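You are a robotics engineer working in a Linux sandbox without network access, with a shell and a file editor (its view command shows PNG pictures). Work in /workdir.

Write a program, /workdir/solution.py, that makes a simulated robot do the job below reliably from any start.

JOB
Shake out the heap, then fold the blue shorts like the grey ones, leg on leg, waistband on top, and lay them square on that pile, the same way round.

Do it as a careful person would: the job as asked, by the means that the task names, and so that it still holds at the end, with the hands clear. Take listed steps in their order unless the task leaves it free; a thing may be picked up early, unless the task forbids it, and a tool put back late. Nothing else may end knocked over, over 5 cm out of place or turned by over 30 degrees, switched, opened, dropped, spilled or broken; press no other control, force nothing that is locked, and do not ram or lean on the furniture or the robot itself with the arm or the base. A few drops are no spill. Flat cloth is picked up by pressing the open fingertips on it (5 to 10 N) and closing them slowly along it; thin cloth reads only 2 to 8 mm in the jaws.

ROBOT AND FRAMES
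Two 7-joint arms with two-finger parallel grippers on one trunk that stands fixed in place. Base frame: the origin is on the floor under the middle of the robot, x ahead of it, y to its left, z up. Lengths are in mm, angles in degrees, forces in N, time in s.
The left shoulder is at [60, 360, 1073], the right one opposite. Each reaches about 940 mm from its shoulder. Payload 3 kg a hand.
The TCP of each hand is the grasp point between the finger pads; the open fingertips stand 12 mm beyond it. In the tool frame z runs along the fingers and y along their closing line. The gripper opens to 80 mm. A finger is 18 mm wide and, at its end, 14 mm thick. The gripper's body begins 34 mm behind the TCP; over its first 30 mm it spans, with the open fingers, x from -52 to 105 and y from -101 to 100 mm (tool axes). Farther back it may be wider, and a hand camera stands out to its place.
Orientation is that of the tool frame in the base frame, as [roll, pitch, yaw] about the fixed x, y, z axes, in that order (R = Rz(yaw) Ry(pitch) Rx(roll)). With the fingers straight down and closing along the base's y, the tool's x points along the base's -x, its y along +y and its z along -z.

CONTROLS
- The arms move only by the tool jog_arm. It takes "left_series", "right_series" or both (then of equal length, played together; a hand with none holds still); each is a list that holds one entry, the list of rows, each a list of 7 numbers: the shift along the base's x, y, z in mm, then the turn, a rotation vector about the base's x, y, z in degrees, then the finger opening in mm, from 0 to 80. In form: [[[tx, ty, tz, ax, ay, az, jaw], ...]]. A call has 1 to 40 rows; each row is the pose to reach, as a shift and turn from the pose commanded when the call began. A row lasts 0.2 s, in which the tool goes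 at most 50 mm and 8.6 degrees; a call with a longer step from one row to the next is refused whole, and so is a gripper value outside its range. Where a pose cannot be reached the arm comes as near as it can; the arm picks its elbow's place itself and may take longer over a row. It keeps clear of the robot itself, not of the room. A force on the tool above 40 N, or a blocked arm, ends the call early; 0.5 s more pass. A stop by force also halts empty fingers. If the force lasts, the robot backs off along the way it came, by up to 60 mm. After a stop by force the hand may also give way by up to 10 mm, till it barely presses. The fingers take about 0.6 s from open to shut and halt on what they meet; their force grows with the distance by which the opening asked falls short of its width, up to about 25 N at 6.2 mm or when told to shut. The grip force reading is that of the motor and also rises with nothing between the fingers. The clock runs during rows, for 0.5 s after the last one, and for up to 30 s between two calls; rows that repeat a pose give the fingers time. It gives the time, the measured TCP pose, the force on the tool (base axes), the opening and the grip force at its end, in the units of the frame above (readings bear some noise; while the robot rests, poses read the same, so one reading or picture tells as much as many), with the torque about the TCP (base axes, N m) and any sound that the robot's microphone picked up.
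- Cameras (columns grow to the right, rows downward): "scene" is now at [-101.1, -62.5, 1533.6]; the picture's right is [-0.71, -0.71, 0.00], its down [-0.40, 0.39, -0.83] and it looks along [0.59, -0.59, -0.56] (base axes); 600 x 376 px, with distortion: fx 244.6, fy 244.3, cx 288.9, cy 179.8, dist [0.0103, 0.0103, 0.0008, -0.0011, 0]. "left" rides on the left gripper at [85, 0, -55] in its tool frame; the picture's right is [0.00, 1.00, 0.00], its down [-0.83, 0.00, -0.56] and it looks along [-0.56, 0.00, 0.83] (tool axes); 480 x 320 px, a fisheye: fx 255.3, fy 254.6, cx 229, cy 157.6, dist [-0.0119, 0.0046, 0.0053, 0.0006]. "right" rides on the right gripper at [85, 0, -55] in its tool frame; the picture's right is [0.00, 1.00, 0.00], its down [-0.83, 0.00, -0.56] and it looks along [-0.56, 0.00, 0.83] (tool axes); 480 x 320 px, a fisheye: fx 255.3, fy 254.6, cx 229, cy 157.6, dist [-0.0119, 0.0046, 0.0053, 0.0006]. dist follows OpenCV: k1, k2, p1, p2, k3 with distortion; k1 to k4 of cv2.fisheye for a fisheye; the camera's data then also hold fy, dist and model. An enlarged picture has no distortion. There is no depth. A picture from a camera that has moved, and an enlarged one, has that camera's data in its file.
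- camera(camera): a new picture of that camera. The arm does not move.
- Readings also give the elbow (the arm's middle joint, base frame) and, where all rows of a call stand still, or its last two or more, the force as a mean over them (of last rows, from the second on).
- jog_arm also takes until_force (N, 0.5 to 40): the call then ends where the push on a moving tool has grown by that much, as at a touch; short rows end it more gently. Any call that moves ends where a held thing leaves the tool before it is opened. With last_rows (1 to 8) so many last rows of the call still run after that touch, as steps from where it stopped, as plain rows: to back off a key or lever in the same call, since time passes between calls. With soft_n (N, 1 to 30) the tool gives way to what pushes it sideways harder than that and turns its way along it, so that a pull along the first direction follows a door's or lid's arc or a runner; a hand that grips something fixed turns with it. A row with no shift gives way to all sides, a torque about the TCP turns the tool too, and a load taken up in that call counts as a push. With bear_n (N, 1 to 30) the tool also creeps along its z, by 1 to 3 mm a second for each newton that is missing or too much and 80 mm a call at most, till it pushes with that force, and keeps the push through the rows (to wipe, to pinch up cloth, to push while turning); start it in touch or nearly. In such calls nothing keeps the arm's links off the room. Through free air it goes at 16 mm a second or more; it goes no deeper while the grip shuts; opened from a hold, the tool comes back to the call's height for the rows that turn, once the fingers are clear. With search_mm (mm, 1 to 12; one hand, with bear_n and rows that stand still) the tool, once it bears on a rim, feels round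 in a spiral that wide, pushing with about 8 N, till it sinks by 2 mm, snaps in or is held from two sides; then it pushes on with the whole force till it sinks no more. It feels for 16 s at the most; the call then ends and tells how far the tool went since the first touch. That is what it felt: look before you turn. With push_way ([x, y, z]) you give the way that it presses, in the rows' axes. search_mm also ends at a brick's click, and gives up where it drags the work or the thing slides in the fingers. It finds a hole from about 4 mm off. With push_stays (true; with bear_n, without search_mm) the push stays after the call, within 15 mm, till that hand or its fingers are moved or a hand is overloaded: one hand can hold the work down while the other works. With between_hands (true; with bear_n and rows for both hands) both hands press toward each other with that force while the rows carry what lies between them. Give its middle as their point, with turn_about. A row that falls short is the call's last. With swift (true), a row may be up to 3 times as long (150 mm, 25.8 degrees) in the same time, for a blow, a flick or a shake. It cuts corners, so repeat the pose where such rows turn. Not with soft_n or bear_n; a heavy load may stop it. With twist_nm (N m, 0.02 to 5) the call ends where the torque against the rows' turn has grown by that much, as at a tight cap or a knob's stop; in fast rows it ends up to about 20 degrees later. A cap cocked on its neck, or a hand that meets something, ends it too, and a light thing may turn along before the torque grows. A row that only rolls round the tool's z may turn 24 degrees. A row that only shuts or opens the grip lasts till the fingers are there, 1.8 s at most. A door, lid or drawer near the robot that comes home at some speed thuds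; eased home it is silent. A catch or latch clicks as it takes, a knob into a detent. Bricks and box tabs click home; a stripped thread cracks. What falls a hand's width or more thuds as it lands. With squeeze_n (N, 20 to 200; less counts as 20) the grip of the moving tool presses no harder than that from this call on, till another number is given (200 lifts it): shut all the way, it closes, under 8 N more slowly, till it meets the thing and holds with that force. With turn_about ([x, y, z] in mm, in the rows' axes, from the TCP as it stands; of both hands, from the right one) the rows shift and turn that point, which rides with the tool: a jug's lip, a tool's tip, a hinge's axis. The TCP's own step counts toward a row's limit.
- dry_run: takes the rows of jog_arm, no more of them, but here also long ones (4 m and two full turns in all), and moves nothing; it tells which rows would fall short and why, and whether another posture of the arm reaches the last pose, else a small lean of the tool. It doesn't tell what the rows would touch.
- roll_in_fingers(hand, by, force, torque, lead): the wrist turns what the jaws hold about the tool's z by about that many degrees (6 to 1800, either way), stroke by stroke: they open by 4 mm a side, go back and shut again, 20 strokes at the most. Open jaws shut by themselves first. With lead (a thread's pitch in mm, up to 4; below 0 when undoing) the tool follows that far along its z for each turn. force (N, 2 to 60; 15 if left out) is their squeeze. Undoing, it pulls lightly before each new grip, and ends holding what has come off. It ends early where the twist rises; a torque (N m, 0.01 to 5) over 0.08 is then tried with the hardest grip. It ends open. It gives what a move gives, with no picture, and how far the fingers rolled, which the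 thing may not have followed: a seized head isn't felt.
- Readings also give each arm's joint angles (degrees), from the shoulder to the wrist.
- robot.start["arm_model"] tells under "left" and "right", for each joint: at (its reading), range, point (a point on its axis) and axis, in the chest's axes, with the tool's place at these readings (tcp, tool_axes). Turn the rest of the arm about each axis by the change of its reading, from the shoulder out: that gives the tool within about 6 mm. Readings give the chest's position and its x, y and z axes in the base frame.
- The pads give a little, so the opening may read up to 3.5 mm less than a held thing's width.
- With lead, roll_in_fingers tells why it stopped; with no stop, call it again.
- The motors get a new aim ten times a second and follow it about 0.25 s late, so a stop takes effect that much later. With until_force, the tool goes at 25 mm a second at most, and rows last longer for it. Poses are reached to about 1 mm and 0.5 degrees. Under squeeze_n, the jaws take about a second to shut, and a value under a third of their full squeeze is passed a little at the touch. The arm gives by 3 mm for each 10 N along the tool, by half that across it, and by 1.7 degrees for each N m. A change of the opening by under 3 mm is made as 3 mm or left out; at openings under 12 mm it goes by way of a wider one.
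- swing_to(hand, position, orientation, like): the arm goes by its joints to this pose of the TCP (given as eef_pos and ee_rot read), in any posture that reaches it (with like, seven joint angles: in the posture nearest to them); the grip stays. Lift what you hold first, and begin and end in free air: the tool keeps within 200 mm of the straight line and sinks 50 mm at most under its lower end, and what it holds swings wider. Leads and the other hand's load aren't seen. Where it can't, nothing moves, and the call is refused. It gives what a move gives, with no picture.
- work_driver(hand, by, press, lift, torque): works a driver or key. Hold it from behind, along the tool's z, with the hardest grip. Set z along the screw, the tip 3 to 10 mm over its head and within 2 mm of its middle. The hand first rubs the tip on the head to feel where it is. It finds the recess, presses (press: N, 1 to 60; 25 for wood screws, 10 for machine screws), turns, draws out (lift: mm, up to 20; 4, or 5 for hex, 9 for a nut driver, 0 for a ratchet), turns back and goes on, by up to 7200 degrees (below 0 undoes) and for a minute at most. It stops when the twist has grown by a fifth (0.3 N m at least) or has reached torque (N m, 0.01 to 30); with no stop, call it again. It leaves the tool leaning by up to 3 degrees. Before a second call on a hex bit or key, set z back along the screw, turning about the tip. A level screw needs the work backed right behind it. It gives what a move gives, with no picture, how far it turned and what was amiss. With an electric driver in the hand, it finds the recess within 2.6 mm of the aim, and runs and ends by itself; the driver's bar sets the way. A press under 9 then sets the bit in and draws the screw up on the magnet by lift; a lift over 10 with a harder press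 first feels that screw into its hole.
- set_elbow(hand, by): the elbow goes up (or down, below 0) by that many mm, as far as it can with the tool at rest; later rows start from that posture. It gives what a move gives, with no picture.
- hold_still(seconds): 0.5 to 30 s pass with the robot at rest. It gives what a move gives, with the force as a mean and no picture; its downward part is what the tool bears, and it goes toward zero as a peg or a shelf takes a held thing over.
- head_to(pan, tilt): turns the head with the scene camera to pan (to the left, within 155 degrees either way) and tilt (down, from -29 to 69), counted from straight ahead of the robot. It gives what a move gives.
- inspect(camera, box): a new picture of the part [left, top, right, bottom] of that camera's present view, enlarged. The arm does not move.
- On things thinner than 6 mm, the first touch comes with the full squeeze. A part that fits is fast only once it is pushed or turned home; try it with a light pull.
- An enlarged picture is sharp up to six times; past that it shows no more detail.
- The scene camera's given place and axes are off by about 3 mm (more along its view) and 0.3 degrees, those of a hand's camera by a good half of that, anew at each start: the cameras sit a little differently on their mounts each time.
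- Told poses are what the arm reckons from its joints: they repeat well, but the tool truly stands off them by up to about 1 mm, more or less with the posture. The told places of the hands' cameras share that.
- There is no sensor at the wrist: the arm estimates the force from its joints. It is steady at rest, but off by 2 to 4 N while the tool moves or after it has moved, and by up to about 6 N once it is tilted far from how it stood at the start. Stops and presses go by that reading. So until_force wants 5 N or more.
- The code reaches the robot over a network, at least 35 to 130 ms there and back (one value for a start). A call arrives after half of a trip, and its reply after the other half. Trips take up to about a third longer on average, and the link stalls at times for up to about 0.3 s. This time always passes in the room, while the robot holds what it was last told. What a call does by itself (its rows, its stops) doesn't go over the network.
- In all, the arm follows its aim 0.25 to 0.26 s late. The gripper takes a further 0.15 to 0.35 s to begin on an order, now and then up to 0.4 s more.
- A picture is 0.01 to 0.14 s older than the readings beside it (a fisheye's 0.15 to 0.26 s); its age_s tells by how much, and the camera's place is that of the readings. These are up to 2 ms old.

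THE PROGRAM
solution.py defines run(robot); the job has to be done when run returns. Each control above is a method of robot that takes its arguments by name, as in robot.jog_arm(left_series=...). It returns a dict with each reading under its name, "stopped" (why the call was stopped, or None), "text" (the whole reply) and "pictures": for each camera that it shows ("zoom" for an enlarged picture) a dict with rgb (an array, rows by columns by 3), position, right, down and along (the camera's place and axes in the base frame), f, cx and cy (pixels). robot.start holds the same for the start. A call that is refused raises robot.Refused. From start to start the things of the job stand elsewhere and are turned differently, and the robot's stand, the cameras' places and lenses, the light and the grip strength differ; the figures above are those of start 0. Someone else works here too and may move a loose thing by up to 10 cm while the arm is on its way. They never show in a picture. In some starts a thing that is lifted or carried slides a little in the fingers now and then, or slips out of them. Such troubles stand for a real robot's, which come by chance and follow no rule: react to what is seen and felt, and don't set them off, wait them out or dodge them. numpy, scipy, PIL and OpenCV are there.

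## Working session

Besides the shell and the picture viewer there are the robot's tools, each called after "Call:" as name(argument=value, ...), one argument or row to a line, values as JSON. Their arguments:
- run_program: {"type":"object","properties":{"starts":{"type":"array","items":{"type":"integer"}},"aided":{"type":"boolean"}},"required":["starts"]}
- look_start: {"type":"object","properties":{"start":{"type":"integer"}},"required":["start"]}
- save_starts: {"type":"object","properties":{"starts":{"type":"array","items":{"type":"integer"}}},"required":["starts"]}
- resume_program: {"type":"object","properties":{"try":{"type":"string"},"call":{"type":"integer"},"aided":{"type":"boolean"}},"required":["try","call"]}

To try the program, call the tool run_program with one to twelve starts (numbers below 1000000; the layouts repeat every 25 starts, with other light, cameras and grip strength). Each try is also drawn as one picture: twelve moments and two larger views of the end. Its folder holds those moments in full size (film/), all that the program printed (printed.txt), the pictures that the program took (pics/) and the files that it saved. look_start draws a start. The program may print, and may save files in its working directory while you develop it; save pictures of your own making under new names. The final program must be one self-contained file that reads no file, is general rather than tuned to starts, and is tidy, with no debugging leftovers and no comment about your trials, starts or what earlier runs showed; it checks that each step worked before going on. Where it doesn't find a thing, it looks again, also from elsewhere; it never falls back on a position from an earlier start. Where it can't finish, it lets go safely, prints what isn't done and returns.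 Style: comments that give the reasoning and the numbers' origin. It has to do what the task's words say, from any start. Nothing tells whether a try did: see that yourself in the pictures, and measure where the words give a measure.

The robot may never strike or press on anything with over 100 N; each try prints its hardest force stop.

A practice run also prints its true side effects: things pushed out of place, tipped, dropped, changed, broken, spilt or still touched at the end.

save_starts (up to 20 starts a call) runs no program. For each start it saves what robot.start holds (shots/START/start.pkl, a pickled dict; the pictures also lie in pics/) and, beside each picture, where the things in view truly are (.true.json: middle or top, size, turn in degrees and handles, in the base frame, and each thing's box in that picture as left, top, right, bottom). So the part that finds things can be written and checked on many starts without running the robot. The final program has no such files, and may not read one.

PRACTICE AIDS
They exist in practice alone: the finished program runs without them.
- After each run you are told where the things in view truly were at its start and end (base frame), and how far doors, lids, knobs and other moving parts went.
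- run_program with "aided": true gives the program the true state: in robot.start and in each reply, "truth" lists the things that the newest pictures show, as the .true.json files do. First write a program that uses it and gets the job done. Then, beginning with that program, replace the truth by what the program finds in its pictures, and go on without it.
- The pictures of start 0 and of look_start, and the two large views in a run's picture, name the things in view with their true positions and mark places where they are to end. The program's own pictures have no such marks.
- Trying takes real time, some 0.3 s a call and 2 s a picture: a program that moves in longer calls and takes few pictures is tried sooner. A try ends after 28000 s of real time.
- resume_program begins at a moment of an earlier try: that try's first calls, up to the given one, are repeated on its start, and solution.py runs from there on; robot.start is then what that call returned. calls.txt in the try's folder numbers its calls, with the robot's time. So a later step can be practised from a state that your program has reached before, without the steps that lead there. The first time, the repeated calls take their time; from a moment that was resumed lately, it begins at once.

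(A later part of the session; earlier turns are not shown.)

Call:
run_program(
  starts=[61,62,63,64,65,66,67,68,69,70,71,72],
)

```text
start 61: the program ran to its end; ended at 2657 s after 1060 calls; force stops 0; side effects: none; picture: runs/034_start61/film.png
truly, at the start (base frame, mm): blue shorts middle [632.0, -355.0, 778.0], its own corners (two of the hem, then the upper outer ends) [[583.0, -344.0, 746.0], [589.0, -461.0, 746.0], [697.0, -476.0, 748.0], [724.0, -326.0, 748.0]], the middle of its top edge [652.0, -431.0, 746.0], 18% lying open
truly, at the end (base frame, mm): blue shorts middle [608.0, -50.0, 754.0], its own corners (two of the hem, then the upper outer ends) [[719.0, -224.0, 748.0], [745.0, -204.0, 756.0], [743.0, 80.0, 749.0], [728.0, 71.0, 755.0]], the middle of its top edge [612.0, 152.0, 684.0], 34% lying open; folded grey shorts middle [608.0, -739.0, 769.0], turned -98.0 degrees; folded grey shorts middle [600.0, -736.0, 753.0], turned -102.0 degrees
1 mm
waistband held: 390 mm between the hands
far edge: 480 mm wide, bulging by 9 mm
two corners held: 673 mm apart, hanging 396 mm deep, 141 mm wide at the bottom, lowest -82 mm off the middle
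two corners held: 585 mm apart, hanging 357 mm deep, 171 mm wide at the bottom, lowest -66 mm off the middle
trouble: the waistband does not come out straight
hanging from one hand: 414 mm long
hanging from one hand: 651 mm long
two corners held: 652 mm apart, hanging 363 mm deep, 351 mm wide at the bottom, lowest 83 mm off the middle
far edge: 364 mm wide, bulging by 7 mm
waistband held: 354 mm between the hands
laid out: the waistband is 376 mm wide
the upper leg ends 62 mm short of the waistband: drawing it back
folded waistband: 158 mm wide
folded: length -7 mm, width +9 mm off the grey ones, 0 cm2 bare, corners within 24 mm
folded shorts at [ 607.8 -114.4   31.9], pile at [ 610.3 -722.4   -9.4]
on the pile: edges out by [ -4. -11.   4.  18.] mm (near, right, far, left), corners within 22 mm, 0 cm2 creased, 0 cm2 of the pile bare, 0 cm2 of it out of place
trouble: the shorts do not lie square on the pile
hanging from one hand: 366 mm long
hanging from one hand: 471 mm long
hanging from one hand: 507 mm long
hanging from one hand: 696 mm long
two corners held: 636 mm apart, hanging 327 mm deep, 438 mm wide at the bottom, lowest -62 mm off the middle
hanging from one hand: 648 mm long
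hanging from one hand: 687 mm long
two corners held: 602 mm apart, hanging 213 mm deep, 324 mm wide at the bottom, lowest -21 mm off the middle
hanging from one hand: 705 mm long
hanging from one hand: 693 mm long
two corners held: 591 mm apart, hanging 246 mm deep, 492 mm wide at the bottom, lowest 99 mm off the middle
hanging from one hand: 705 mm long
hanging from one hand: 705 mm long
two corners held: 591 mm apart, hanging 357 mm deep, 246 mm wide at the bottom, lowest -141 mm off the middle
two corners held: 688 mm apart, hanging 402 mm deep, 381 mm wide at the bottom, lowest -62 mm off the middle
far edge: 365 mm wide, bulging by 19 mm
waistband held: 356 mm between the hands
laid out: the waistband is 376 mm wide
the upper leg ends 68 mm short of the waistband: drawing it back
the upper leg ends 50 mm short of the waistband: drawing it back
folded waistband: 158 mm wide
folded: length +32 mm, width +47 mm off the grey ones, 7 cm2 bare, corners within 31 mm
trouble: the folded shorts do not have the pile's size and shape
not done: the shorts are not folded or laid on the pile

start 62: the program ran to its end; ended at 638 s after 258 calls; force stops 0; side effects: none; picture: runs/034_start62/film.png
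truly, at the start (base frame, mm): blue shorts middle [632.0, -355.0, 778.0], its own corners (two of the hem, then the upper outer ends) [[583.0, -344.0, 746.0], [589.0, -461.0, 746.0], [697.0, -476.0, 748.0], [724.0, -326.0, 748.0]], the middle of its top edge [652.0, -431.0, 746.0], 18% lying open; folded grey shorts middle [612.0, -820.0, 769.0], turned -89.0 degrees; folded grey shorts middle [606.0, -826.0, 753.0], turned -92.0 degrees
truly, at the end (base frame, mm): blue shorts middle [603.0, -798.0, 787.0], its own corners (two of the hem, then the upper outer ends) [[701.0, -952.0, 780.0], [685.0, -919.0, 778.0], [738.0, -845.0, 805.0], [757.0, -820.0, 786.0]], the middle of its top edge [740.0, -671.0, 788.0], 30% lying open; folded grey shorts middle [612.0, -821.0, 769.0], turned -89.0 degrees; folded grey shorts middle [606.0, -826.0, 753.0], turned -92.0 degrees
hanging from one hand: 535 mm long
hanging from one hand: 705 mm long
two corners held: 624 mm apart, hanging 474 mm deep, 297 mm wide at the bottom, lowest 26 mm off the middle
far edge: 364 mm wide, bulging by 8 mm
waistband held: 341 mm between the hands
laid out: the waistband is 368 mm wide
the upper leg ends 59 mm short of the waistband: drawing it back
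folded waistband: 158 mm wide
folded: length -13 mm, width +18 mm off the grey ones, 0 cm2 bare, corners within 28 mm
folded shorts at [ 613.  -117.9   35.9], pile at [ 607.5 -807.8   -0.2]
on the pile: edges out by [  2. -16. -14.  14.] mm (near, right, far, left), corners within 30 mm, 0 cm2 creased, 0 cm2 of the pile bare, 0 cm2 of it out of place
trouble: the shorts do not lie square on the pile
hanging from one hand: 399 mm long
hanging from one hand: 615 mm long
two corners held: 582 mm apart, hanging 444 mm deep, 342 mm wide at the bottom, lowest -139 mm off the middle
far edge: 347 mm wide, bulging by 21 mm
waistband held: 329 mm between the hands
laid out: the waistband is 362 mm wide
folded waistband: 154 mm wide
folded: length -8 mm, width -4 mm off the grey ones, 0 cm2 bare, corners within 24 mm
folded shorts at [ 605.6 -114.1   31.9], pile at [ 607.5 -809.    -0.2]
on the pile: edges out by [ -4. -16.   3.   0.] mm (near, right, far, left), corners within 16 mm, 0 cm2 creased, 0 cm2 of the pile bare, 0 cm2 of it out of place
done: the shorts lie folded on the pile

start 63: the program ran to its end; ended at 321 s after 130 calls; force stops 0; side effects: none; picture: runs/034_start63/film.png
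truly, at the start (base frame, mm): blue shorts middle [632.0, -355.0, 778.0], its own corners (two of the hem, then the upper outer ends) [[583.0, -344.0, 746.0], [589.0, -461.0, 746.0], [697.0, -476.0, 748.0], [724.0, -326.0, 748.0]], the middle of its top edge [652.0, -431.0, 746.0], 18% lying open
truly, at the end (base frame, mm): blue shorts middle [609.0, -852.0, 787.0], its own corners (two of the hem, then the upper outer ends) [[669.0, -1016.0, 793.0], [669.0, -983.0, 779.0], [742.0, -921.0, 804.0], [759.0, -911.0, 785.0]], the middle of its top edge [777.0, -747.0, 789.0], 31% lying open; folded grey shorts middle [625.0, -860.0, 769.0], turned -92.0 degrees; folded grey shorts middle [619.0, -865.0, 753.0], turned -95.0 degrees
hanging from one hand: 535 mm long
hanging from one hand: 705 mm long
two corners held: 603 mm apart, hanging 384 mm deep, 303 mm wide at the bottom, lowest -53 mm off the middle
far edge: 356 mm wide, bulging by 2 mm
waistband held: 332 mm between the hands
laid out: the waistband is 360 mm wide
the upper leg ends 65 mm short of the waistband: drawing it back
folded waistband: 154 mm wide
folded: length +6 mm, width -12 mm off the grey ones, 0 cm2 bare, corners within 13 mm
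folded shorts at [611.8 -89.4  32.3], pile at [ 622.5 -847.5   -3.5]
on the pile: edges out by [ -1.   8.   9. -13.] mm (near, right, far, left), corners within 28 mm, 0 cm2 creased, 0 cm2 of the pile bare, 0 cm2 of it out of place
done: the shorts lie folded on the pile

start 64: the program ran to its end; ended at 294 s after 126 calls; force stops 0; side effects: none; picture: runs/034_start64/film.png
truly, at the start (base frame, mm): blue shorts middle [632.0, -355.0, 778.0], its own corners (two of the hem, then the upper outer ends) [[583.0, -344.0, 746.0], [589.0, -461.0, 746.0], [697.0, -476.0, 748.0], [724.0, -326.0, 748.0]], the middle of its top edge [652.0, -431.0, 746.0], 18% lying open
truly, at the end (base frame, mm): blue shorts middle [575.0, -849.0, 787.0], its own corners (two of the hem, then the upper outer ends) [[672.0, -1009.0, 790.0], [688.0, -932.0, 782.0], [689.0, -923.0, 791.0], [713.0, -894.0, 784.0]], the middle of its top edge [716.0, -743.0, 792.0], 31% lying open; folded grey shorts middle [591.0, -862.0, 769.0], turned -90.0 degrees; folded grey shorts middle [585.0, -868.0, 753.0], turned -92.0 degrees
hanging from one hand: 535 mm long
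hanging from one hand: 705 mm long
two corners held: 628 mm apart, hanging 489 mm deep, 288 mm wide at the bottom, lowest 25 mm off the middle
far edge: 360 mm wide, bulging by 2 mm
waistband held: 340 mm between the hands
laid out: the waistband is 366 mm wide
the upper leg ends 50 mm short of the waistband: drawing it back
folded waistband: 154 mm wide
folded: length -12 mm, width +2 mm off the grey ones, 0 cm2 bare, corners within 30 mm
folded shorts at [606.8 -99.8  31.5], pile at [ 591.1 -850.    -0.9]
on the pile: edges out by [ -2.  -1. -10.  -1.] mm (near, right, far, left), corners within 33 mm, 0 cm2 creased, 0 cm2 of the pile bare, 0 cm2 of it out of place
done: the shorts lie folded on the pile

start 65: the program ran to its end; ended at 722 s after 305 calls; force stops 0; side effects: none; picture: runs/034_start65/film.png
truly, at the start (base frame, mm): blue shorts middle [632.0, -355.0, 778.0], its own corners (two of the hem, then the upper outer ends) [[583.0, -344.0, 746.0], [589.0, -461.0, 746.0], [697.0, -476.0, 748.0], [724.0, -326.0, 748.0]], the middle of its top edge [652.0, -431.0, 746.0], 18% lying open
truly, at the end (base frame, mm): blue shorts middle [581.0, -783.0, 786.0], its own corners (two of the hem, then the upper outer ends) [[689.0, -898.0, 789.0], [658.0, -946.0, 788.0], [740.0, -802.0, 791.0], [712.0, -830.0, 796.0]], the middle of its top edge [715.0, -656.0, 806.0], 31% lying open; folded grey shorts middle [603.0, -800.0, 769.0], turned -87.0 degrees; folded grey shorts middle [598.0, -807.0, 753.0], turned -90.0 degrees
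hanging from one hand: 535 mm long
hanging from one hand: 690 mm long
two corners held: 536 mm apart, hanging 354 mm deep, 198 mm wide at the bottom, lowest -57 mm off the middle
hanging from one hand: 678 mm long
hanging from one hand: 693 mm long
two corners held: 614 mm apart, hanging 378 mm deep, 399 mm wide at the bottom, lowest -7 mm off the middle
far edge: 354 mm wide, bulging by 2 mm
waistband held: 330 mm between the hands
laid out: the waistband is 366 mm wide
the upper leg ends 69 mm short of the waistband: drawing it back
folded waistband: 176 mm wide
folded: length +39 mm, width +44 mm off the grey ones, 1 cm2 bare, corners within 52 mm
trouble: the folded shorts do not have the pile's size and shape
hanging from one hand: 285 mm long
hanging from one hand: 372 mm long
hanging from one hand: 675 mm long
two corners held: 616 mm apart, hanging 354 mm deep, 309 mm wide at the bottom, lowest -9 mm off the middle
far edge: 503 mm wide, bulging by 61 mm
two corners held: 654 mm apart, hanging 441 mm deep, 243 mm wide at the bottom, lowest 193 mm off the middle
two corners held: 671 mm apart, hanging 426 mm deep, 387 mm wide at the bottom, lowest 20 mm off the middle
far edge: 342 mm wide, bulging by 8 mm
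waistband held: 321 mm between the hands
laid out: the waistband is 350 mm wide
folded waistband: 148 mm wide
folded: length -5 mm, width -8 mm off the grey ones, 0 cm2 bare, corners within 19 mm
folded shorts at [ 609.7 -109.5   30.4], pile at [ 601.6 -783.8    1.9]
on the pile: edges out by [10. -2. -4. -6.] mm (near, right, far, left), corners within 17 mm, 0 cm2 creased, 0 cm2 of the pile bare, 0 cm2 of it out of place
done: the shorts lie folded on the pile

start 66: the program ran to its end; ended at 2074 s after 870 calls; force stops 0; side effects: none; picture: runs/034_start66/film.png
truly, at the start (base frame, mm): blue shorts middle [632.0, -355.0, 778.0], its own corners (two of the hem, then the upper outer ends) [[583.0, -344.0, 746.0], [589.0, -461.0, 746.0], [697.0, -476.0, 748.0], [724.0, -326.0, 748.0]], the middle of its top edge [652.0, -431.0, 746.0], 18% lying open
truly, at the end (base frame, mm): blue shorts middle [591.0, -728.0, 787.0], its own corners (two of the hem, then the upper outer ends) [[659.0, -878.0, 785.0], [662.0, -887.0, 792.0], [732.0, -763.0, 783.0], [723.0, -778.0, 792.0]], the middle of its top edge [729.0, -600.0, 804.0], 30% lying open; folded grey shorts middle [601.0, -742.0, 769.0], turned -92.0 degrees; folded grey shorts middle [598.0, -746.0, 753.0], turned -94.0 degrees
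ile at [ 601.  -730.3   -2.9]
on the pile: edges out by [  1. -10.   0.  17.] mm (near, right, far, left), corners within 21 mm, 0 cm2 creased, 0 cm2 of the pile bare, 0 cm2 of it out of place
trouble: the shorts do not lie square on the pile
hanging from one hand: 342 mm long
hanging from one hand: 615 mm long
two corners held: 574 mm apart, hanging 297 mm deep, 417 mm wide at the bottom, lowest 2 mm off the middle
hanging from one hand: 675 mm long
hanging from one hand: 705 mm long
two corners held: 590 mm apart, hanging 213 mm deep, 471 mm wide at the bottom, lowest 42 mm off the middle
hanging from one hand: 690 mm long
hanging from one hand: 660 mm long
two corners held: 588 mm apart, hanging 186 mm deep, 501 mm wide at the bottom, lowest -248 mm off the middle
hanging from one hand: 705 mm long
hanging from one hand: 666 mm long
two corners held: 589 mm apart, hanging 264 mm deep, 309 mm wide at the bottom, lowest 14 mm off the middle
hanging from one hand: 663 mm long
hanging from one hand: 693 mm long
trouble: the left arm fell short of [ 480.   19. 1220.  -87.    0.    0.]
hanging from one hand: 438 mm long
hanging from one hand: 636 mm long
two corners held: 614 mm apart, hanging 342 mm deep, 180 mm wide at the bottom, lowest 148 mm off the middle
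two corners held: 568 mm apart, hanging 384 mm deep, 357 mm wide at the bottom, lowest -94 mm off the middle
far edge: 359 mm wide, bulging by 17 mm
waistband held: 356 mm between the hands
trouble: the left arm fell short of [355. -14. 790. -90.   0.   0.]
hanging from one hand: 444 mm long
hanging from one hand: 651 mm long
two corners held: 553 mm apart, hanging 372 mm deep, 264 mm wide at the bottom, lowest 79 mm off the middle
far edge: 493 mm wide, bulging by 4 mm
two corners held: 703 mm apart, hanging 516 mm deep, 393 mm wide at the bottom, lowest 143 mm off the middle
far edge: 360 mm wide, bulging by 5 mm
waistband held: 336 mm between the hands
laid out: the waistband is 366 mm wide
the upper leg ends 67 mm short of the waistband: drawing it back
the upper leg ends 55 mm short of the waistband: drawing it back
folded waistband: 172 mm wide
folded: length -11 mm, width -2 mm off the grey ones, 0 cm2 bare, corners within 20 mm
folded shorts at [ 614.  -123.9   32.3], pile at [ 601.6 -732.9   -2.5]
on the pile: edges out by [-8.  1. -8. -5.] mm (near, right, far, left), corners within 17 mm, 0 cm2 creased, 0 cm2 of the pile bare, 0 cm2 of it out of place
done: the shorts lie folded on the pile

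start 67: the program ran to its end; ended at 329 s after 134 calls; force stops 0; side effects: none; picture: runs/034_start67/film.png
truly, at the start (base frame, mm): blue shorts middle [632.0, -355.0, 778.0], its own corners (two of the hem, then the upper outer ends) [[583.0, -344.0, 746.0], [589.0, -461.0, 746.0], [697.0, -476.0, 748.0], [724.0, -326.0, 748.0]], the middle of its top edge [652.0, -431.0, 746.0], 18% lying open; folded grey shorts middle [669.0, -692.0, 769.0], turned -79.0 degrees; folded grey shorts middle [665.0, -699.0, 753.0], turned -82.0 degrees
truly, at the end (base frame, mm): blue shorts middle [654.0, -664.0, 786.0], its own corners (two of the hem, then the upper outer ends) [[759.0, -811.0, 795.0], [795.0, -723.0, 778.0], [784.0, -710.0, 802.0], [813.0, -680.0, 789.0]], the middle of its top edge [772.0, -525.0, 794.0], 32% lying open; folded grey shorts middle [669.0, -692.0, 769.0], turned -79.0 degrees; folded grey shorts middle [665.0, -699.0, 753.0], turned -82.0 degrees
hanging from one hand: 535 mm long
hanging from one hand: 666 mm long
two corners held: 609 mm apart, hanging 345 mm deep, 228 mm wide at the bottom, lowest -105 mm off the middle
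two corners held: 592 mm apart, hanging 375 mm deep, 366 mm wide at the bottom, lowest -114 mm off the middle
far edge: 364 mm wide, bulging by 15 mm
waistband held: 348 mm between the hands
laid out: the waistband is 372 mm wide
folded waistband: 156 mm wide
folded: length -5 mm, width -6 mm off the grey ones, 0 cm2 bare, corners within 11 mm
folded shorts at [ 612.  -107.3   29.9], pile at [ 664.  -681.     9.7]
on the pile: edges out by [-1. -8. -0.  9.] mm (near, right, far, left), corners within 9 mm, 0 cm2 creased, 0 cm2 of the pile bare, 0 cm2 of it out of place
done: the shorts lie folded on the pile

start 68: the program ran to its end; ended at 1351 s after 539 calls; force stops 0; side effects: none; picture: runs/034_start68/film.png
truly, at the start (base frame, mm): blue shorts middle [632.0, -355.0, 778.0], its own corners (two of the hem, then the upper outer ends) [[583.0, -344.0, 746.0], [589.0, -461.0, 746.0], [697.0, -476.0, 748.0], [724.0, -326.0, 748.0]], the middle of its top edge [652.0, -431.0, 746.0], 18% lying open
truly, at the end (base frame, mm): blue shorts middle [597.0, -715.0, 787.0], its own corners (two of the hem, then the upper outer ends) [[723.0, -768.0, 779.0], [651.0, -900.0, 790.0], [747.0, -764.0, 786.0], [719.0, -764.0, 803.0]], the middle of its top edge [732.0, -586.0, 792.0], 31% lying open; folded grey shorts middle [601.0, -748.0, 769.0], turned -88.0 degrees; folded grey shorts middle [595.0, -751.0, 753.0], turned -91.0 degrees
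mm wide, bulging by 0 mm
waistband held: 335 mm between the hands
laid out: the waistband is 367 mm wide
the upper leg ends 55 mm short of the waistband: drawing it back
the upper leg ends 80 mm short of the waistband: drawing it back
folded waistband: 154 mm wide
folded: length -12 mm, width -15 mm off the grey ones, 0 cm2 bare, corners within 26 mm
folded shorts at [ 612.7 -103.9   30.6], pile at [ 597.4 -733.8    0.6]
on the pile: edges out by [-10. -15.  -4.  -6.] mm (near, right, far, left), corners within 36 mm, 17 cm2 creased, 0 cm2 of the pile bare, 0 cm2 of it out of place
trouble: the shorts do not lie square on the pile
hanging from one hand: 384 mm long
hanging from one hand: 597 mm long
two corners held: 661 mm apart, hanging 402 mm deep, 369 mm wide at the bottom, lowest -153 mm off the middle
far edge: 362 mm wide, bulging by 6 mm
waistband held: 343 mm between the hands
laid out: the waistband is 368 mm wide
the upper leg ends 51 mm short of the waistband: drawing it back
folded waistband: 154 mm wide
folded: length -6 mm, width -24 mm off the grey ones, 3 cm2 bare, corners within 35 mm
trouble: the folded shorts do not have the pile's size and shape
hanging from one hand: 153 mm long
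hanging from one hand: 669 mm long
two corners held: 552 mm apart, hanging 225 mm deep, 405 mm wide at the bottom, lowest -58 mm off the middle
hanging from one hand: 705 mm long
hanging from one hand: 705 mm long
two corners held: 662 mm apart, hanging 393 mm deep, 363 mm wide at the bottom, lowest 107 mm off the middle
far edge: 474 mm wide, bulging by 55 mm
waistband held: 390 mm between the hands
far edge: 517 mm wide, bulging by 14 mm
two corners held: 681 mm apart, hanging 405 mm deep, 156 mm wide at the bottom, lowest 97 mm off the middle
two corners held: 617 mm apart, hanging 420 mm deep, 219 mm wide at the bottom, lowest 148 mm off the middle
two corners held: 654 mm apart, hanging 426 mm deep, 396 mm wide at the bottom, lowest -25 mm off the middle
far edge: 366 mm wide, bulging by 1 mm
waistband held: 345 mm between the hands
laid out: the waistband is 372 mm wide
folded waistband: 160 mm wide
folded: length -8 mm, width +9 mm off the grey ones, 0 cm2 bare, corners within 10 mm
folded shorts at [ 608.3 -105.8   31.8], pile at [ 598.4 -735.9    0.8]
on the pile: edges out by [-11.   2.  -0.   8.] mm (near, right, far, left), corners within 12 mm, 0 cm2 creased, 0 cm2 of the pile bare, 0 cm2 of it out of place
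done: the shorts lie folded on the pile

start 69: the program ran to its end; ended at 1264 s after 521 calls; force stops 0; side effects: none; picture: runs/034_start69/film.png
truly, at the start (base frame, mm): blue shorts middle [632.0, -355.0, 778.0], its own corners (two of the hem, then the upper outer ends) [[583.0, -344.0, 746.0], [589.0, -461.0, 746.0], [697.0, -476.0, 748.0], [724.0, -326.0, 748.0]], the middle of its top edge [652.0, -431.0, 746.0], 18% lying open; folded grey shorts middle [576.0, -721.0, 769.0], turned -87.0 degrees; folded grey shorts middle [570.0, -728.0, 753.0], turned -90.0 degrees
truly, at the end (base frame, mm): blue shorts middle [562.0, -706.0, 786.0], its own corners (two of the hem, then the upper outer ends) [[661.0, -864.0, 775.0], [662.0, -831.0, 778.0], [701.0, -754.0, 797.0], [710.0, -733.0, 783.0]], the middle of its top edge [701.0, -584.0, 793.0], 30% lying open; folded grey shorts middle [576.0, -722.0, 769.0], turned -87.0 degrees; folded grey shorts middle [570.0, -728.0, 753.0], turned -90.0 degrees
 mm wide
folded: length -10 mm, width -3 mm off the grey ones, 0 cm2 bare, corners within 24 mm
folded shorts at [600.9 -98.   30.1], pile at [ 573.5 -707.3    1.8]
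on the pile: edges out by [ -3. -11.  -2.  -7.] mm (near, right, far, left), corners within 21 mm, 0 cm2 creased, 0 cm2 of the pile bare, 0 cm2 of it out of place
trouble: the shorts do not lie square on the pile
hanging from one hand: 535 mm long
hanging from one hand: 705 mm long
two corners held: 630 mm apart, hanging 357 mm deep, 423 mm wide at the bottom, lowest -41 mm off the middle
far edge: 410 mm wide, bulging by 17 mm
waistband held: 391 mm between the hands
far edge: 498 mm wide, bulging by 9 mm
two corners held: 699 mm apart, hanging 450 mm deep, 90 mm wide at the bottom, lowest -135 mm off the middle
two corners held: 611 mm apart, hanging 366 mm deep, 138 mm wide at the bottom, lowest -99 mm off the middle
two corners held: 549 mm apart, hanging 441 mm deep, 315 mm wide at the bottom, lowest -90 mm off the middle
far edge: 247 mm wide, bulging by 2 mm
waistband held: 290 mm between the hands
far edge: 420 mm wide, bulging by 3 mm
trouble: the cloth at [768. -28.] is out of the left hand's reach
hanging from one hand: 535 mm long
hanging from one hand: 540 mm long
hanging from one hand: 693 mm long
two corners held: 621 mm apart, hanging 363 mm deep, 255 mm wide at the bottom, lowest -150 mm off the middle
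two corners held: 702 mm apart, hanging 441 mm deep, 426 mm wide at the bottom, lowest -27 mm off the middle
far edge: 360 mm wide, bulging by 2 mm
waistband held: 336 mm between the hands
laid out: the waistband is 368 mm wide
folded waistband: 150 mm wide
folded: length -11 mm, width -23 mm off the grey ones, 0 cm2 bare, corners within 31 mm
trouble: the folded shorts do not have the pile's size and shape
hanging from one hand: 189 mm long
hanging from one hand: 705 mm long
two corners held: 671 mm apart, hanging 390 mm deep, 327 mm wide at the bottom, lowest 23 mm off the middle
far edge: 352 mm wide, bulging by 6 mm
waistband held: 337 mm between the hands
laid out: the waistband is 368 mm wide
folded waistband: 160 mm wide
folded: length -14 mm, width -6 mm off the grey ones, 0 cm2 bare, corners within 16 mm
folded shorts at [ 601.9 -101.8   31.7], pile at [ 573.4 -707.3    1.8]
on the pile: edges out by [-2. -8. -7. -5.] mm (near, right, far, left), corners within 16 mm, 0 cm2 creased, 0 cm2 of the pile bare, 0 cm2 of it out of place
done: the shorts lie folded on the pile

start 70: the program ran to its end; ended at 2429 s after 1001 calls; force stops 0; side effects: none; picture: runs/034_start70/film.png
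truly, at the start (base frame, mm): blue shorts middle [632.0, -355.0, 778.0], its own corners (two of the hem, then the upper outer ends) [[583.0, -344.0, 746.0], [589.0, -461.0, 746.0], [697.0, -476.0, 748.0], [724.0, -326.0, 748.0]], the middle of its top edge [652.0, -431.0, 746.0], 18% lying open
truly, at the end (base frame, mm): blue shorts middle [664.0, -739.0, 786.0], its own corners (two of the hem, then the upper outer ends) [[655.0, -903.0, 762.0], [673.0, -904.0, 765.0], [784.0, -838.0, 771.0], [775.0, -839.0, 797.0]], the middle of its top edge [849.0, -675.0, 788.0], 30% lying open; folded grey shorts middle [672.0, -723.0, 769.0], turned -107.0 degrees; folded grey shorts middle [682.0, -707.0, 753.0], turned -103.0 degrees
e: 437 mm wide, bulging by 70 mm
waistband held: 390 mm between the hands
far edge: 234 mm wide, bulging by 33 mm
trouble: the far edge is only 234 mm wide
hanging from one hand: 444 mm long
hanging from one hand: 705 mm long
two corners held: 664 mm apart, hanging 396 mm deep, 351 mm wide at the bottom, lowest -38 mm off the middle
far edge: 349 mm wide, bulging by 4 mm
waistband held: 329 mm between the hands
laid out: the waistband is 358 mm wide
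folded waistband: 164 mm wide
folded: length -4 mm, width -2 mm off the grey ones, 0 cm2 bare, corners within 20 mm
folded shorts at [ 611.8 -108.7   31.6], pile at [ 672.9 -724.2  -19.6]
on the pile: edges out by [-4. 12.  8. -5.] mm (near, right, far, left), corners within 39 mm, 0 cm2 creased, 0 cm2 of the pile bare, 40 cm2 of it out of place
trouble: the shorts do not lie square on the pile
hanging from one hand: 535 mm long
hanging from one hand: 705 mm long
two corners held: 649 mm apart, hanging 402 mm deep, 330 mm wide at the bottom, lowest -45 mm off the middle
far edge: 358 mm wide, bulging by 2 mm
waistband held: 343 mm between the hands
laid out: the waistband is 370 mm wide
the upper leg ends 60 mm short of the waistband: drawing it back
folded waistband: 180 mm wide
folded: length +1 mm, width +8 mm off the grey ones, 0 cm2 bare, corners within 12 mm
folded shorts at [ 615.  -114.6   30.6], pile at [ 671.4 -725.5  -19.7]
on the pile: edges out by [ -2.  12.  11. -12.] mm (near, right, far, left), corners within 34 mm, 0 cm2 creased, 0 cm2 of the pile bare, 44 cm2 of it out of place
trouble: the shorts do not lie square on the pile
hanging from one hand: 384 mm long
hanging from one hand: 606 mm long
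two corners held: 602 mm apart, hanging 381 mm deep, 276 mm wide at the bottom, lowest -73 mm off the middle
far edge: 349 mm wide, bulging by 2 mm
waistband held: 344 mm between the hands
laid out: the waistband is 370 mm wide
the upper leg ends 66 mm short of the waistband: drawing it back
the upper leg ends 59 mm short of the waistband: drawing it back
folded waistband: 181 mm wide
folded: length -0 mm, width -9 mm off the grey ones, 0 cm2 bare, corners within 13 mm
folded shorts at [ 608.3 -105.1   28.9], pile at [ 671.4 -724.8  -19.6]
on the pile: edges out by [ -5.   6.  15. -17.] mm (near, right, far, left), corners within 34 mm, 0 cm2 creased, 0 cm2 of the pile bare, 42 cm2 of it out of place
trouble: the shorts do not lie square on the pile
not done: the shorts are not laid neatly on the pile

start 71: the program ran to its end; ended at 318 s after 131 calls; force stops 0; side effects: none; picture: runs/034_start71/film.png
truly, at the start (base frame, mm): blue shorts middle [632.0, -355.0, 778.0], its own corners (two of the hem, then the upper outer ends) [[583.0, -344.0, 746.0], [589.0, -461.0, 746.0], [697.0, -476.0, 748.0], [724.0, -326.0, 748.0]], the middle of its top edge [652.0, -431.0, 746.0], 18% lying open
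truly, at the end (base frame, mm): blue shorts middle [612.0, -681.0, 786.0], its own corners (two of the hem, then the upper outer ends) [[718.0, -835.0, 780.0], [691.0, -821.0, 778.0], [757.0, -704.0, 802.0], [762.0, -719.0, 785.0]], the middle of its top edge [743.0, -541.0, 783.0], 31% lying open; folded grey shorts middle [634.0, -696.0, 769.0], turned -87.0 degrees; folded grey shorts middle [629.0, -702.0, 753.0], turned -90.0 degrees
hanging from one hand: 535 mm long
hanging from one hand: 705 mm long
two corners held: 654 mm apart, hanging 405 mm deep, 303 mm wide at the bottom, lowest 6 mm off the middle
far edge: 361 mm wide, bulging by 7 mm
waistband held: 341 mm between the hands
laid out: the waistband is 362 mm wide
the upper leg ends 44 mm short of the waistband: drawing it back
the upper leg ends 66 mm short of the waistband: drawing it back
folded waistband: 174 mm wide
folded: length -1 mm, width +1 mm off the grey ones, 0 cm2 bare, corners within 21 mm
folded shorts at [ 615.5 -112.    31.4], pile at [ 631.6 -685.5    1.6]
on the pile: edges out by [ 6. -5. -8. -1.] mm (near, right, far, left), corners within 23 mm, 0 cm2 creased, 0 cm2 of the pile bare, 0 cm2 of it out of place
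done: the shorts lie folded on the pile

start 72: the program ran to its end; ended at 610 s after 249 calls; force stops 0; side effects: none; picture: runs/034_start72/film.png
truly, at the start (base frame, mm): blue shorts middle [632.0, -355.0, 778.0], its own corners (two of the hem, then the upper outer ends) [[583.0, -344.0, 746.0], [589.0, -461.0, 746.0], [697.0, -476.0, 748.0], [724.0, -326.0, 748.0]], the middle of its top edge [652.0, -431.0, 746.0], 18% lying open
truly, at the end (base frame, mm): blue shorts middle [555.0, -827.0, 787.0], its own corners (two of the hem, then the upper outer ends) [[643.0, -999.0, 800.0], [651.0, -954.0, 779.0], [695.0, -859.0, 796.0], [702.0, -840.0, 783.0]], the middle of its top edge [680.0, -681.0, 789.0], 31% lying open; folded grey shorts middle [580.0, -845.0, 769.0], turned -86.0 degrees; folded grey shorts middle [575.0, -851.0, 753.0], turned -89.0 degrees
hanging from one hand: 535 mm long
hanging from one hand: 705 mm long
two corners held: 643 mm apart, hanging 441 mm deep, 294 mm wide at the bottom, lowest 41 mm off the middle
far edge: 364 mm wide, bulging by 4 mm
waistband held: 343 mm between the hands
laid out: the waistband is 368 mm wide
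the upper leg ends 30 mm short of the waistband: drawing it back
folded waistband: 170 mm wide
folded: length +11 mm, width +118 mm off the grey ones, 0 cm2 bare, corners within 39 mm
trouble: the folded shorts do not have the pile's size and shape
hanging from one hand: 321 mm long
hanging from one hand: 261 mm long
hanging from one hand: 435 mm long
hanging from one hand: 705 mm long
two corners held: 626 mm apart, hanging 360 mm deep, 408 mm wide at the bottom, lowest -127 mm off the middle
far edge: 347 mm wide, bulging by 13 mm
waistband held: 324 mm between the hands
laid out: the waistband is 367 mm wide
folded waistband: 162 mm wide
folded: length -12 mm, width +6 mm off the grey ones, 0 cm2 bare, corners within 17 mm
folded shorts at [ 617.6 -118.8   31.1], pile at [ 577. -834.    3.]
on the pile: edges out by [  7.   3. -17.   5.] mm (near, right, far, left), corners within 21 mm, 0 cm2 creased, 0 cm2 of the pile bare, 0 cm2 of it out of place
done: the shorts lie folded on the pile
```

```bash
cd /workdir; cmp solution.py dev/main34.py && echo same; python3 dev/ends.py v1.png '034*' 4 400; for d in runs/034*; do echo "== $d $(date -r $d/printed.txt +%T)"; grep -e '^trouble' -e '^on the pile' -e '^folded:' -e 'done' -e 'pile at' $d/printed.txt | cut -c1-190; done
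```

```text
same
== runs/034_start61 02:51:37
folded: length -15 mm, width +16 mm off the grey ones, 0 cm2 bare, corners within 43 mm
trouble: the folded shorts do not have the pile's size and shape
folded: length -13 mm, width -30 mm off the grey ones, 0 cm2 bare, corners within 24 mm
trouble: the folded shorts do not have the pile's size and shape
trouble: the folded waistband is 134 mm wide
trouble: the left arm fell short of [ 660. -175.  781.  -92.    4.   21.]
trouble: the waistband does not come out straight
folded: length -7 mm, width +9 mm off the grey ones, 0 cm2 bare, corners within 24 mm
folded shorts at [ 607.8 -114.4   31.9], pile at [ 610.3 -722.4   -9.4]
on the pile: edges out by [ -4. -11.   4.  18.] mm (near, right, far, left), corners within 22 mm, 0 cm2 creased, 0 cm2 of the pile bare, 0 cm2 of it out of place
trouble: the shorts do not lie square on the pile
folded: length +32 mm, width +47 mm off the grey ones, 7 cm2 bare, corners within 31 mm
trouble: the folded shorts do not have the pile's size and shape
not done: the shorts are not folded or laid on the pile
== runs/034_start62 23:33:23
folded: length -13 mm, width +18 mm off the grey ones, 0 cm2 bare, corners within 28 mm
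folded shorts at [ 613.  -117.9   35.9], pile at [ 607.5 -807.8   -0.2]
on the pile: edges out by [  2. -16. -14.  14.] mm (near, right, far, left), corners within 30 mm, 0 cm2 creased, 0 cm2 of the pile bare, 0 cm2 of it out of place
trouble: the shorts do not lie square on the pile
folded: length -8 mm, width -4 mm off the grey ones, 0 cm2 bare, corners within 24 mm
folded shorts at [ 605.6 -114.1   31.9], pile at [ 607.5 -809.    -0.2]
on the pile: edges out by [ -4. -16.   3.   0.] mm (near, right, far, left), corners within 16 mm, 0 cm2 creased, 0 cm2 of the pile bare, 0 cm2 of it out of place
done: the shorts lie folded on the pile
== runs/034_start63 22:59:27
folded: length +6 mm, width -12 mm off the grey ones, 0 cm2 bare, corners within 13 mm
folded shorts at [611.8 -89.4  32.3], pile at [ 622.5 -847.5   -3.5]
on the pile: edges out by [ -1.   8.   9. -13.] mm (near, right, far, left), corners within 28 mm, 0 cm2 creased, 0 cm2 of the pile bare, 0 cm2 of it out of place
done: the shorts lie folded on the pile
== runs/034_start64 22:53:25
folded: length -12 mm, width +2 mm off the grey ones, 0 cm2 bare, corners within 30 mm
folded shorts at [606.8 -99.8  31.5], pile at [ 591.1 -850.    -0.9]
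on the pile: edges out by [ -2.  -1. -10.  -1.] mm (near, right, far, left), corners within 33 mm, 0 cm2 creased, 0 cm2 of the pile bare, 0 cm2 of it out of place
done: the shorts lie folded on the pile
== runs/034_start65 23:45:59
folded: length +39 mm, width +44 mm off the grey ones, 1 cm2 bare, corners within 52 mm
trouble: the folded shorts do not have the pile's size and shape
folded: length -5 mm, width -8 mm off the grey ones, 0 cm2 bare, corners within 19 mm
folded shorts at [ 609.7 -109.5   30.4], pile at [ 601.6 -783.8    1.9]
on the pile: edges out by [10. -2. -4. -6.] mm (near, right, far, left), corners within 17 mm, 0 cm2 creased, 0 cm2 of the pile bare, 0 cm2 of it out of place
done: the shorts lie folded on the pile
== runs/034_start66 01:48:28
folded: length -5 mm, width -17 mm off the grey ones, 0 cm2 bare, corners within 14 mm
folded shorts at [602.1 -95.1  30.6], pile at [ 602.2 -727.7   -2. ]
on the pile: edges out by [ -1. -10.  -1. -12.] mm (near, right, far, left), corners within 19 mm, 0 cm2 creased, 0 cm2 of the pile bare, 0 cm2 of it out of place
trouble: the shorts do not lie square on the pile
folded: length +33 mm, width +81 mm off the grey ones, 15 cm2 bare, corners within 46 mm
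trouble: the folded shorts do not have the pile's size and shape
folded: length -13 mm, width +10 mm off the grey ones, 0 cm2 bare, corners within 13 mm
folded shorts at [ 619.4 -123.1   32.8], pile at [ 601.  -730.3   -2.9]
on the pile: edges out by [  1. -10.   0.  17.] mm (near, right, far, left), corners within 21 mm, 0 cm2 creased, 0 cm2 of the pile bare, 0 cm2 of it out of place
trouble: the shorts do not lie square on the pile
trouble: the left arm fell short of [ 480.   19. 1220.  -87.    0.    0.]
trouble: the left arm fell short of [355. -14. 790. -90.   0.   0.]
folded: length -11 mm, width -2 mm off the grey ones, 0 cm2 bare, corners within 20 mm
folded shorts at [ 614.  -123.9   32.3], pile at [ 601.6 -732.9   -2.5]
on the pile: edges out by [-8.  1. -8. -5.] mm (near, right, far, left), corners within 17 mm, 0 cm2 creased, 0 cm2 of the pile bare, 0 cm2 of it out of place
done: the shorts lie folded on the pile
== runs/034_start67 23:01:56
folded: length -5 mm, width -6 mm off the grey ones, 0 cm2 bare, corners within 11 mm
folded shorts at [ 612.  -107.3   29.9], pile at [ 664.  -681.     9.7]
on the pile: edges out by [-1. -8. -0.  9.] mm (near, right, far, left), corners within 9 mm, 0 cm2 creased, 0 cm2 of the pile bare, 0 cm2 of it out of place
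done: the shorts lie folded on the pile
== runs/034_start68 00:41:01
trouble: the cloth at [748. -55.] is out of the left hand's reach
folded: length -12 mm, width -15 mm off the grey ones, 0 cm2 bare, corners within 26 mm
folded shorts at [ 612.7 -103.9   30.6], pile at [ 597.4 -733.8    0.6]
on the pile: edges out by [-10. -15.  -4.  -6.] mm (near, right, far, left), corners within 36 mm, 17 cm2 creased, 0 cm2 of the pile bare, 0 cm2 of it out of place
trouble: the shorts do not lie square on the pile
folded: length -6 mm, width -24 mm off the grey ones, 3 cm2 bare, corners within 35 mm
trouble: the folded shorts do not have the pile's size and shape
folded: length -8 mm, width +9 mm off the grey ones, 0 cm2 bare, corners within 10 mm
folded shorts at [ 608.3 -105.8   31.8], pile at [ 598.4 -735.9    0.8]
on the pile: edges out by [-11.   2.  -0.   8.] mm (near, right, far, left), corners within 12 mm, 0 cm2 creased, 0 cm2 of the pile bare, 0 cm2 of it out of place
done: the shorts lie folded on the pile
== runs/034_start69 00:35:01
folded: length -10 mm, width -3 mm off the grey ones, 0 cm2 bare, corners within 24 mm
folded shorts at [600.9 -98.   30.1], pile at [ 573.5 -707.3    1.8]
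on the pile: edges out by [ -3. -11.  -2.  -7.] mm (near, right, far, left), corners within 21 mm, 0 cm2 creased, 0 cm2 of the pile bare, 0 cm2 of it out of place
trouble: the shorts do not lie square on the pile
trouble: the cloth at [768. -28.] is out of the left hand's reach
folded: length -11 mm, width -23 mm off the grey ones, 0 cm2 bare, corners within 31 mm
trouble: the folded shorts do not have the pile's size and shape
folded: length -14 mm, width -6 mm off the grey ones, 0 cm2 bare, corners within 16 mm
folded shorts at [ 601.9 -101.8   31.7], pile at [ 573.4 -707.3    1.8]
on the pile: edges out by [-2. -8. -7. -5.] mm (near, right, far, left), corners within 16 mm, 0 cm2 creased, 0 cm2 of the pile bare, 0 cm2 of it out of place
done: the shorts lie folded on the pile
== runs/034_start70 02:08:56
folded: length -14 mm, width -3 mm off the grey ones, 0 cm2 bare, corners within 22 mm
folded shorts at [ 614.2 -114.3   33.1], pile at [ 690.1 -687.2  -11.2]
on the pile: edges out by [-6. -6. -9. -7.] mm (near, right, far, left), corners within 22 mm, 0 cm2 creased, 0 cm2 of the pile bare, 11 cm2 of it out of place
trouble: the shorts do not lie square on the pile
folded: length -15 mm, width +25 mm off the grey ones, 0 cm2 bare, corners within 23 mm
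trouble: the folded shorts do not have the pile's size and shape
trouble: the cloth at [729. -82.] is out of the left hand's reach
folded: length -2 mm, width -23 mm off the grey ones, 0 cm2 bare, corners within 21 mm
trouble: the folded shorts do not have the pile's size and shape
trouble: the far edge is only 234 mm wide
folded: length -4 mm, width -2 mm off the grey ones, 0 cm2 bare, corners within 20 mm
folded shorts at [ 611.8 -108.7   31.6], pile at [ 672.9 -724.2  -19.6]
on the pile: edges out by [-4. 12.  8. -5.] mm (near, right, far, left), corners within 39 mm, 0 cm2 creased, 0 cm2 of the pile bare, 40 cm2 of it out of place
trouble: the shorts do not lie square on the pile
folded: length +1 mm, width +8 mm off the grey ones, 0 cm2 bare, corners within 12 mm
folded shorts at [ 615.  -114.6   30.6], pile at [ 671.4 -725.5  -19.7]
on the pile: edges out by [ -2.  12.  11. -12.] mm (near, right, far, left), corners within 34 mm, 0 cm2 creased, 0 cm2 of the pile bare, 44 cm2 of it out of place
trouble: the shorts do not lie square on the pile
folded: length -0 mm, width -9 mm off the grey ones, 0 cm2 bare, corners within 13 mm
folded shorts at [ 608.3 -105.1   28.9], pile at [ 671.4 -724.8  -19.6]
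on the pile: edges out by [ -5.   6.  15. -17.] mm (near, right, far, left), corners within 34 mm, 0 cm2 creased, 0 cm2 of the pile bare, 42 cm2 of it out of place
trouble: the shorts do not lie square on the pile
not done: the shorts are not laid neatly on the pile
== runs/034_start71 22:57:12
folded: length -1 mm, width +1 mm off the grey ones, 0 cm2 bare, corners within 21 mm
folded shorts at [ 615.5 -112.    31.4], pile at [ 631.6 -685.5    1.6]
on the pile: edges out by [ 6. -5. -8. -1.] mm (near, right, far, left), corners within 23 mm, 0 cm2 creased, 0 cm2 of the pile bare, 0 cm2 of it out of place
done: the shorts lie folded on the pile
== runs/034_start72 23:34:04
folded: length +11 mm, width +118 mm off the grey ones, 0 cm2 bare, corners within 39 mm
trouble: the folded shorts do not have the pile's size and shape
folded: length -12 mm, width +6 mm off the grey ones, 0 cm2 bare, corners within 17 mm
folded shorts at [ 617.6 -118.8   31.1], pile at [ 577. -834.    3.]
on the pile: edges out by [  7.   3. -17.   5.] mm (near, right, far, left), corners within 21 mm, 0 cm2 creased, 0 cm2 of the pile bare, 0 cm2 of it out of place
done: the shorts lie folded on the pile
```

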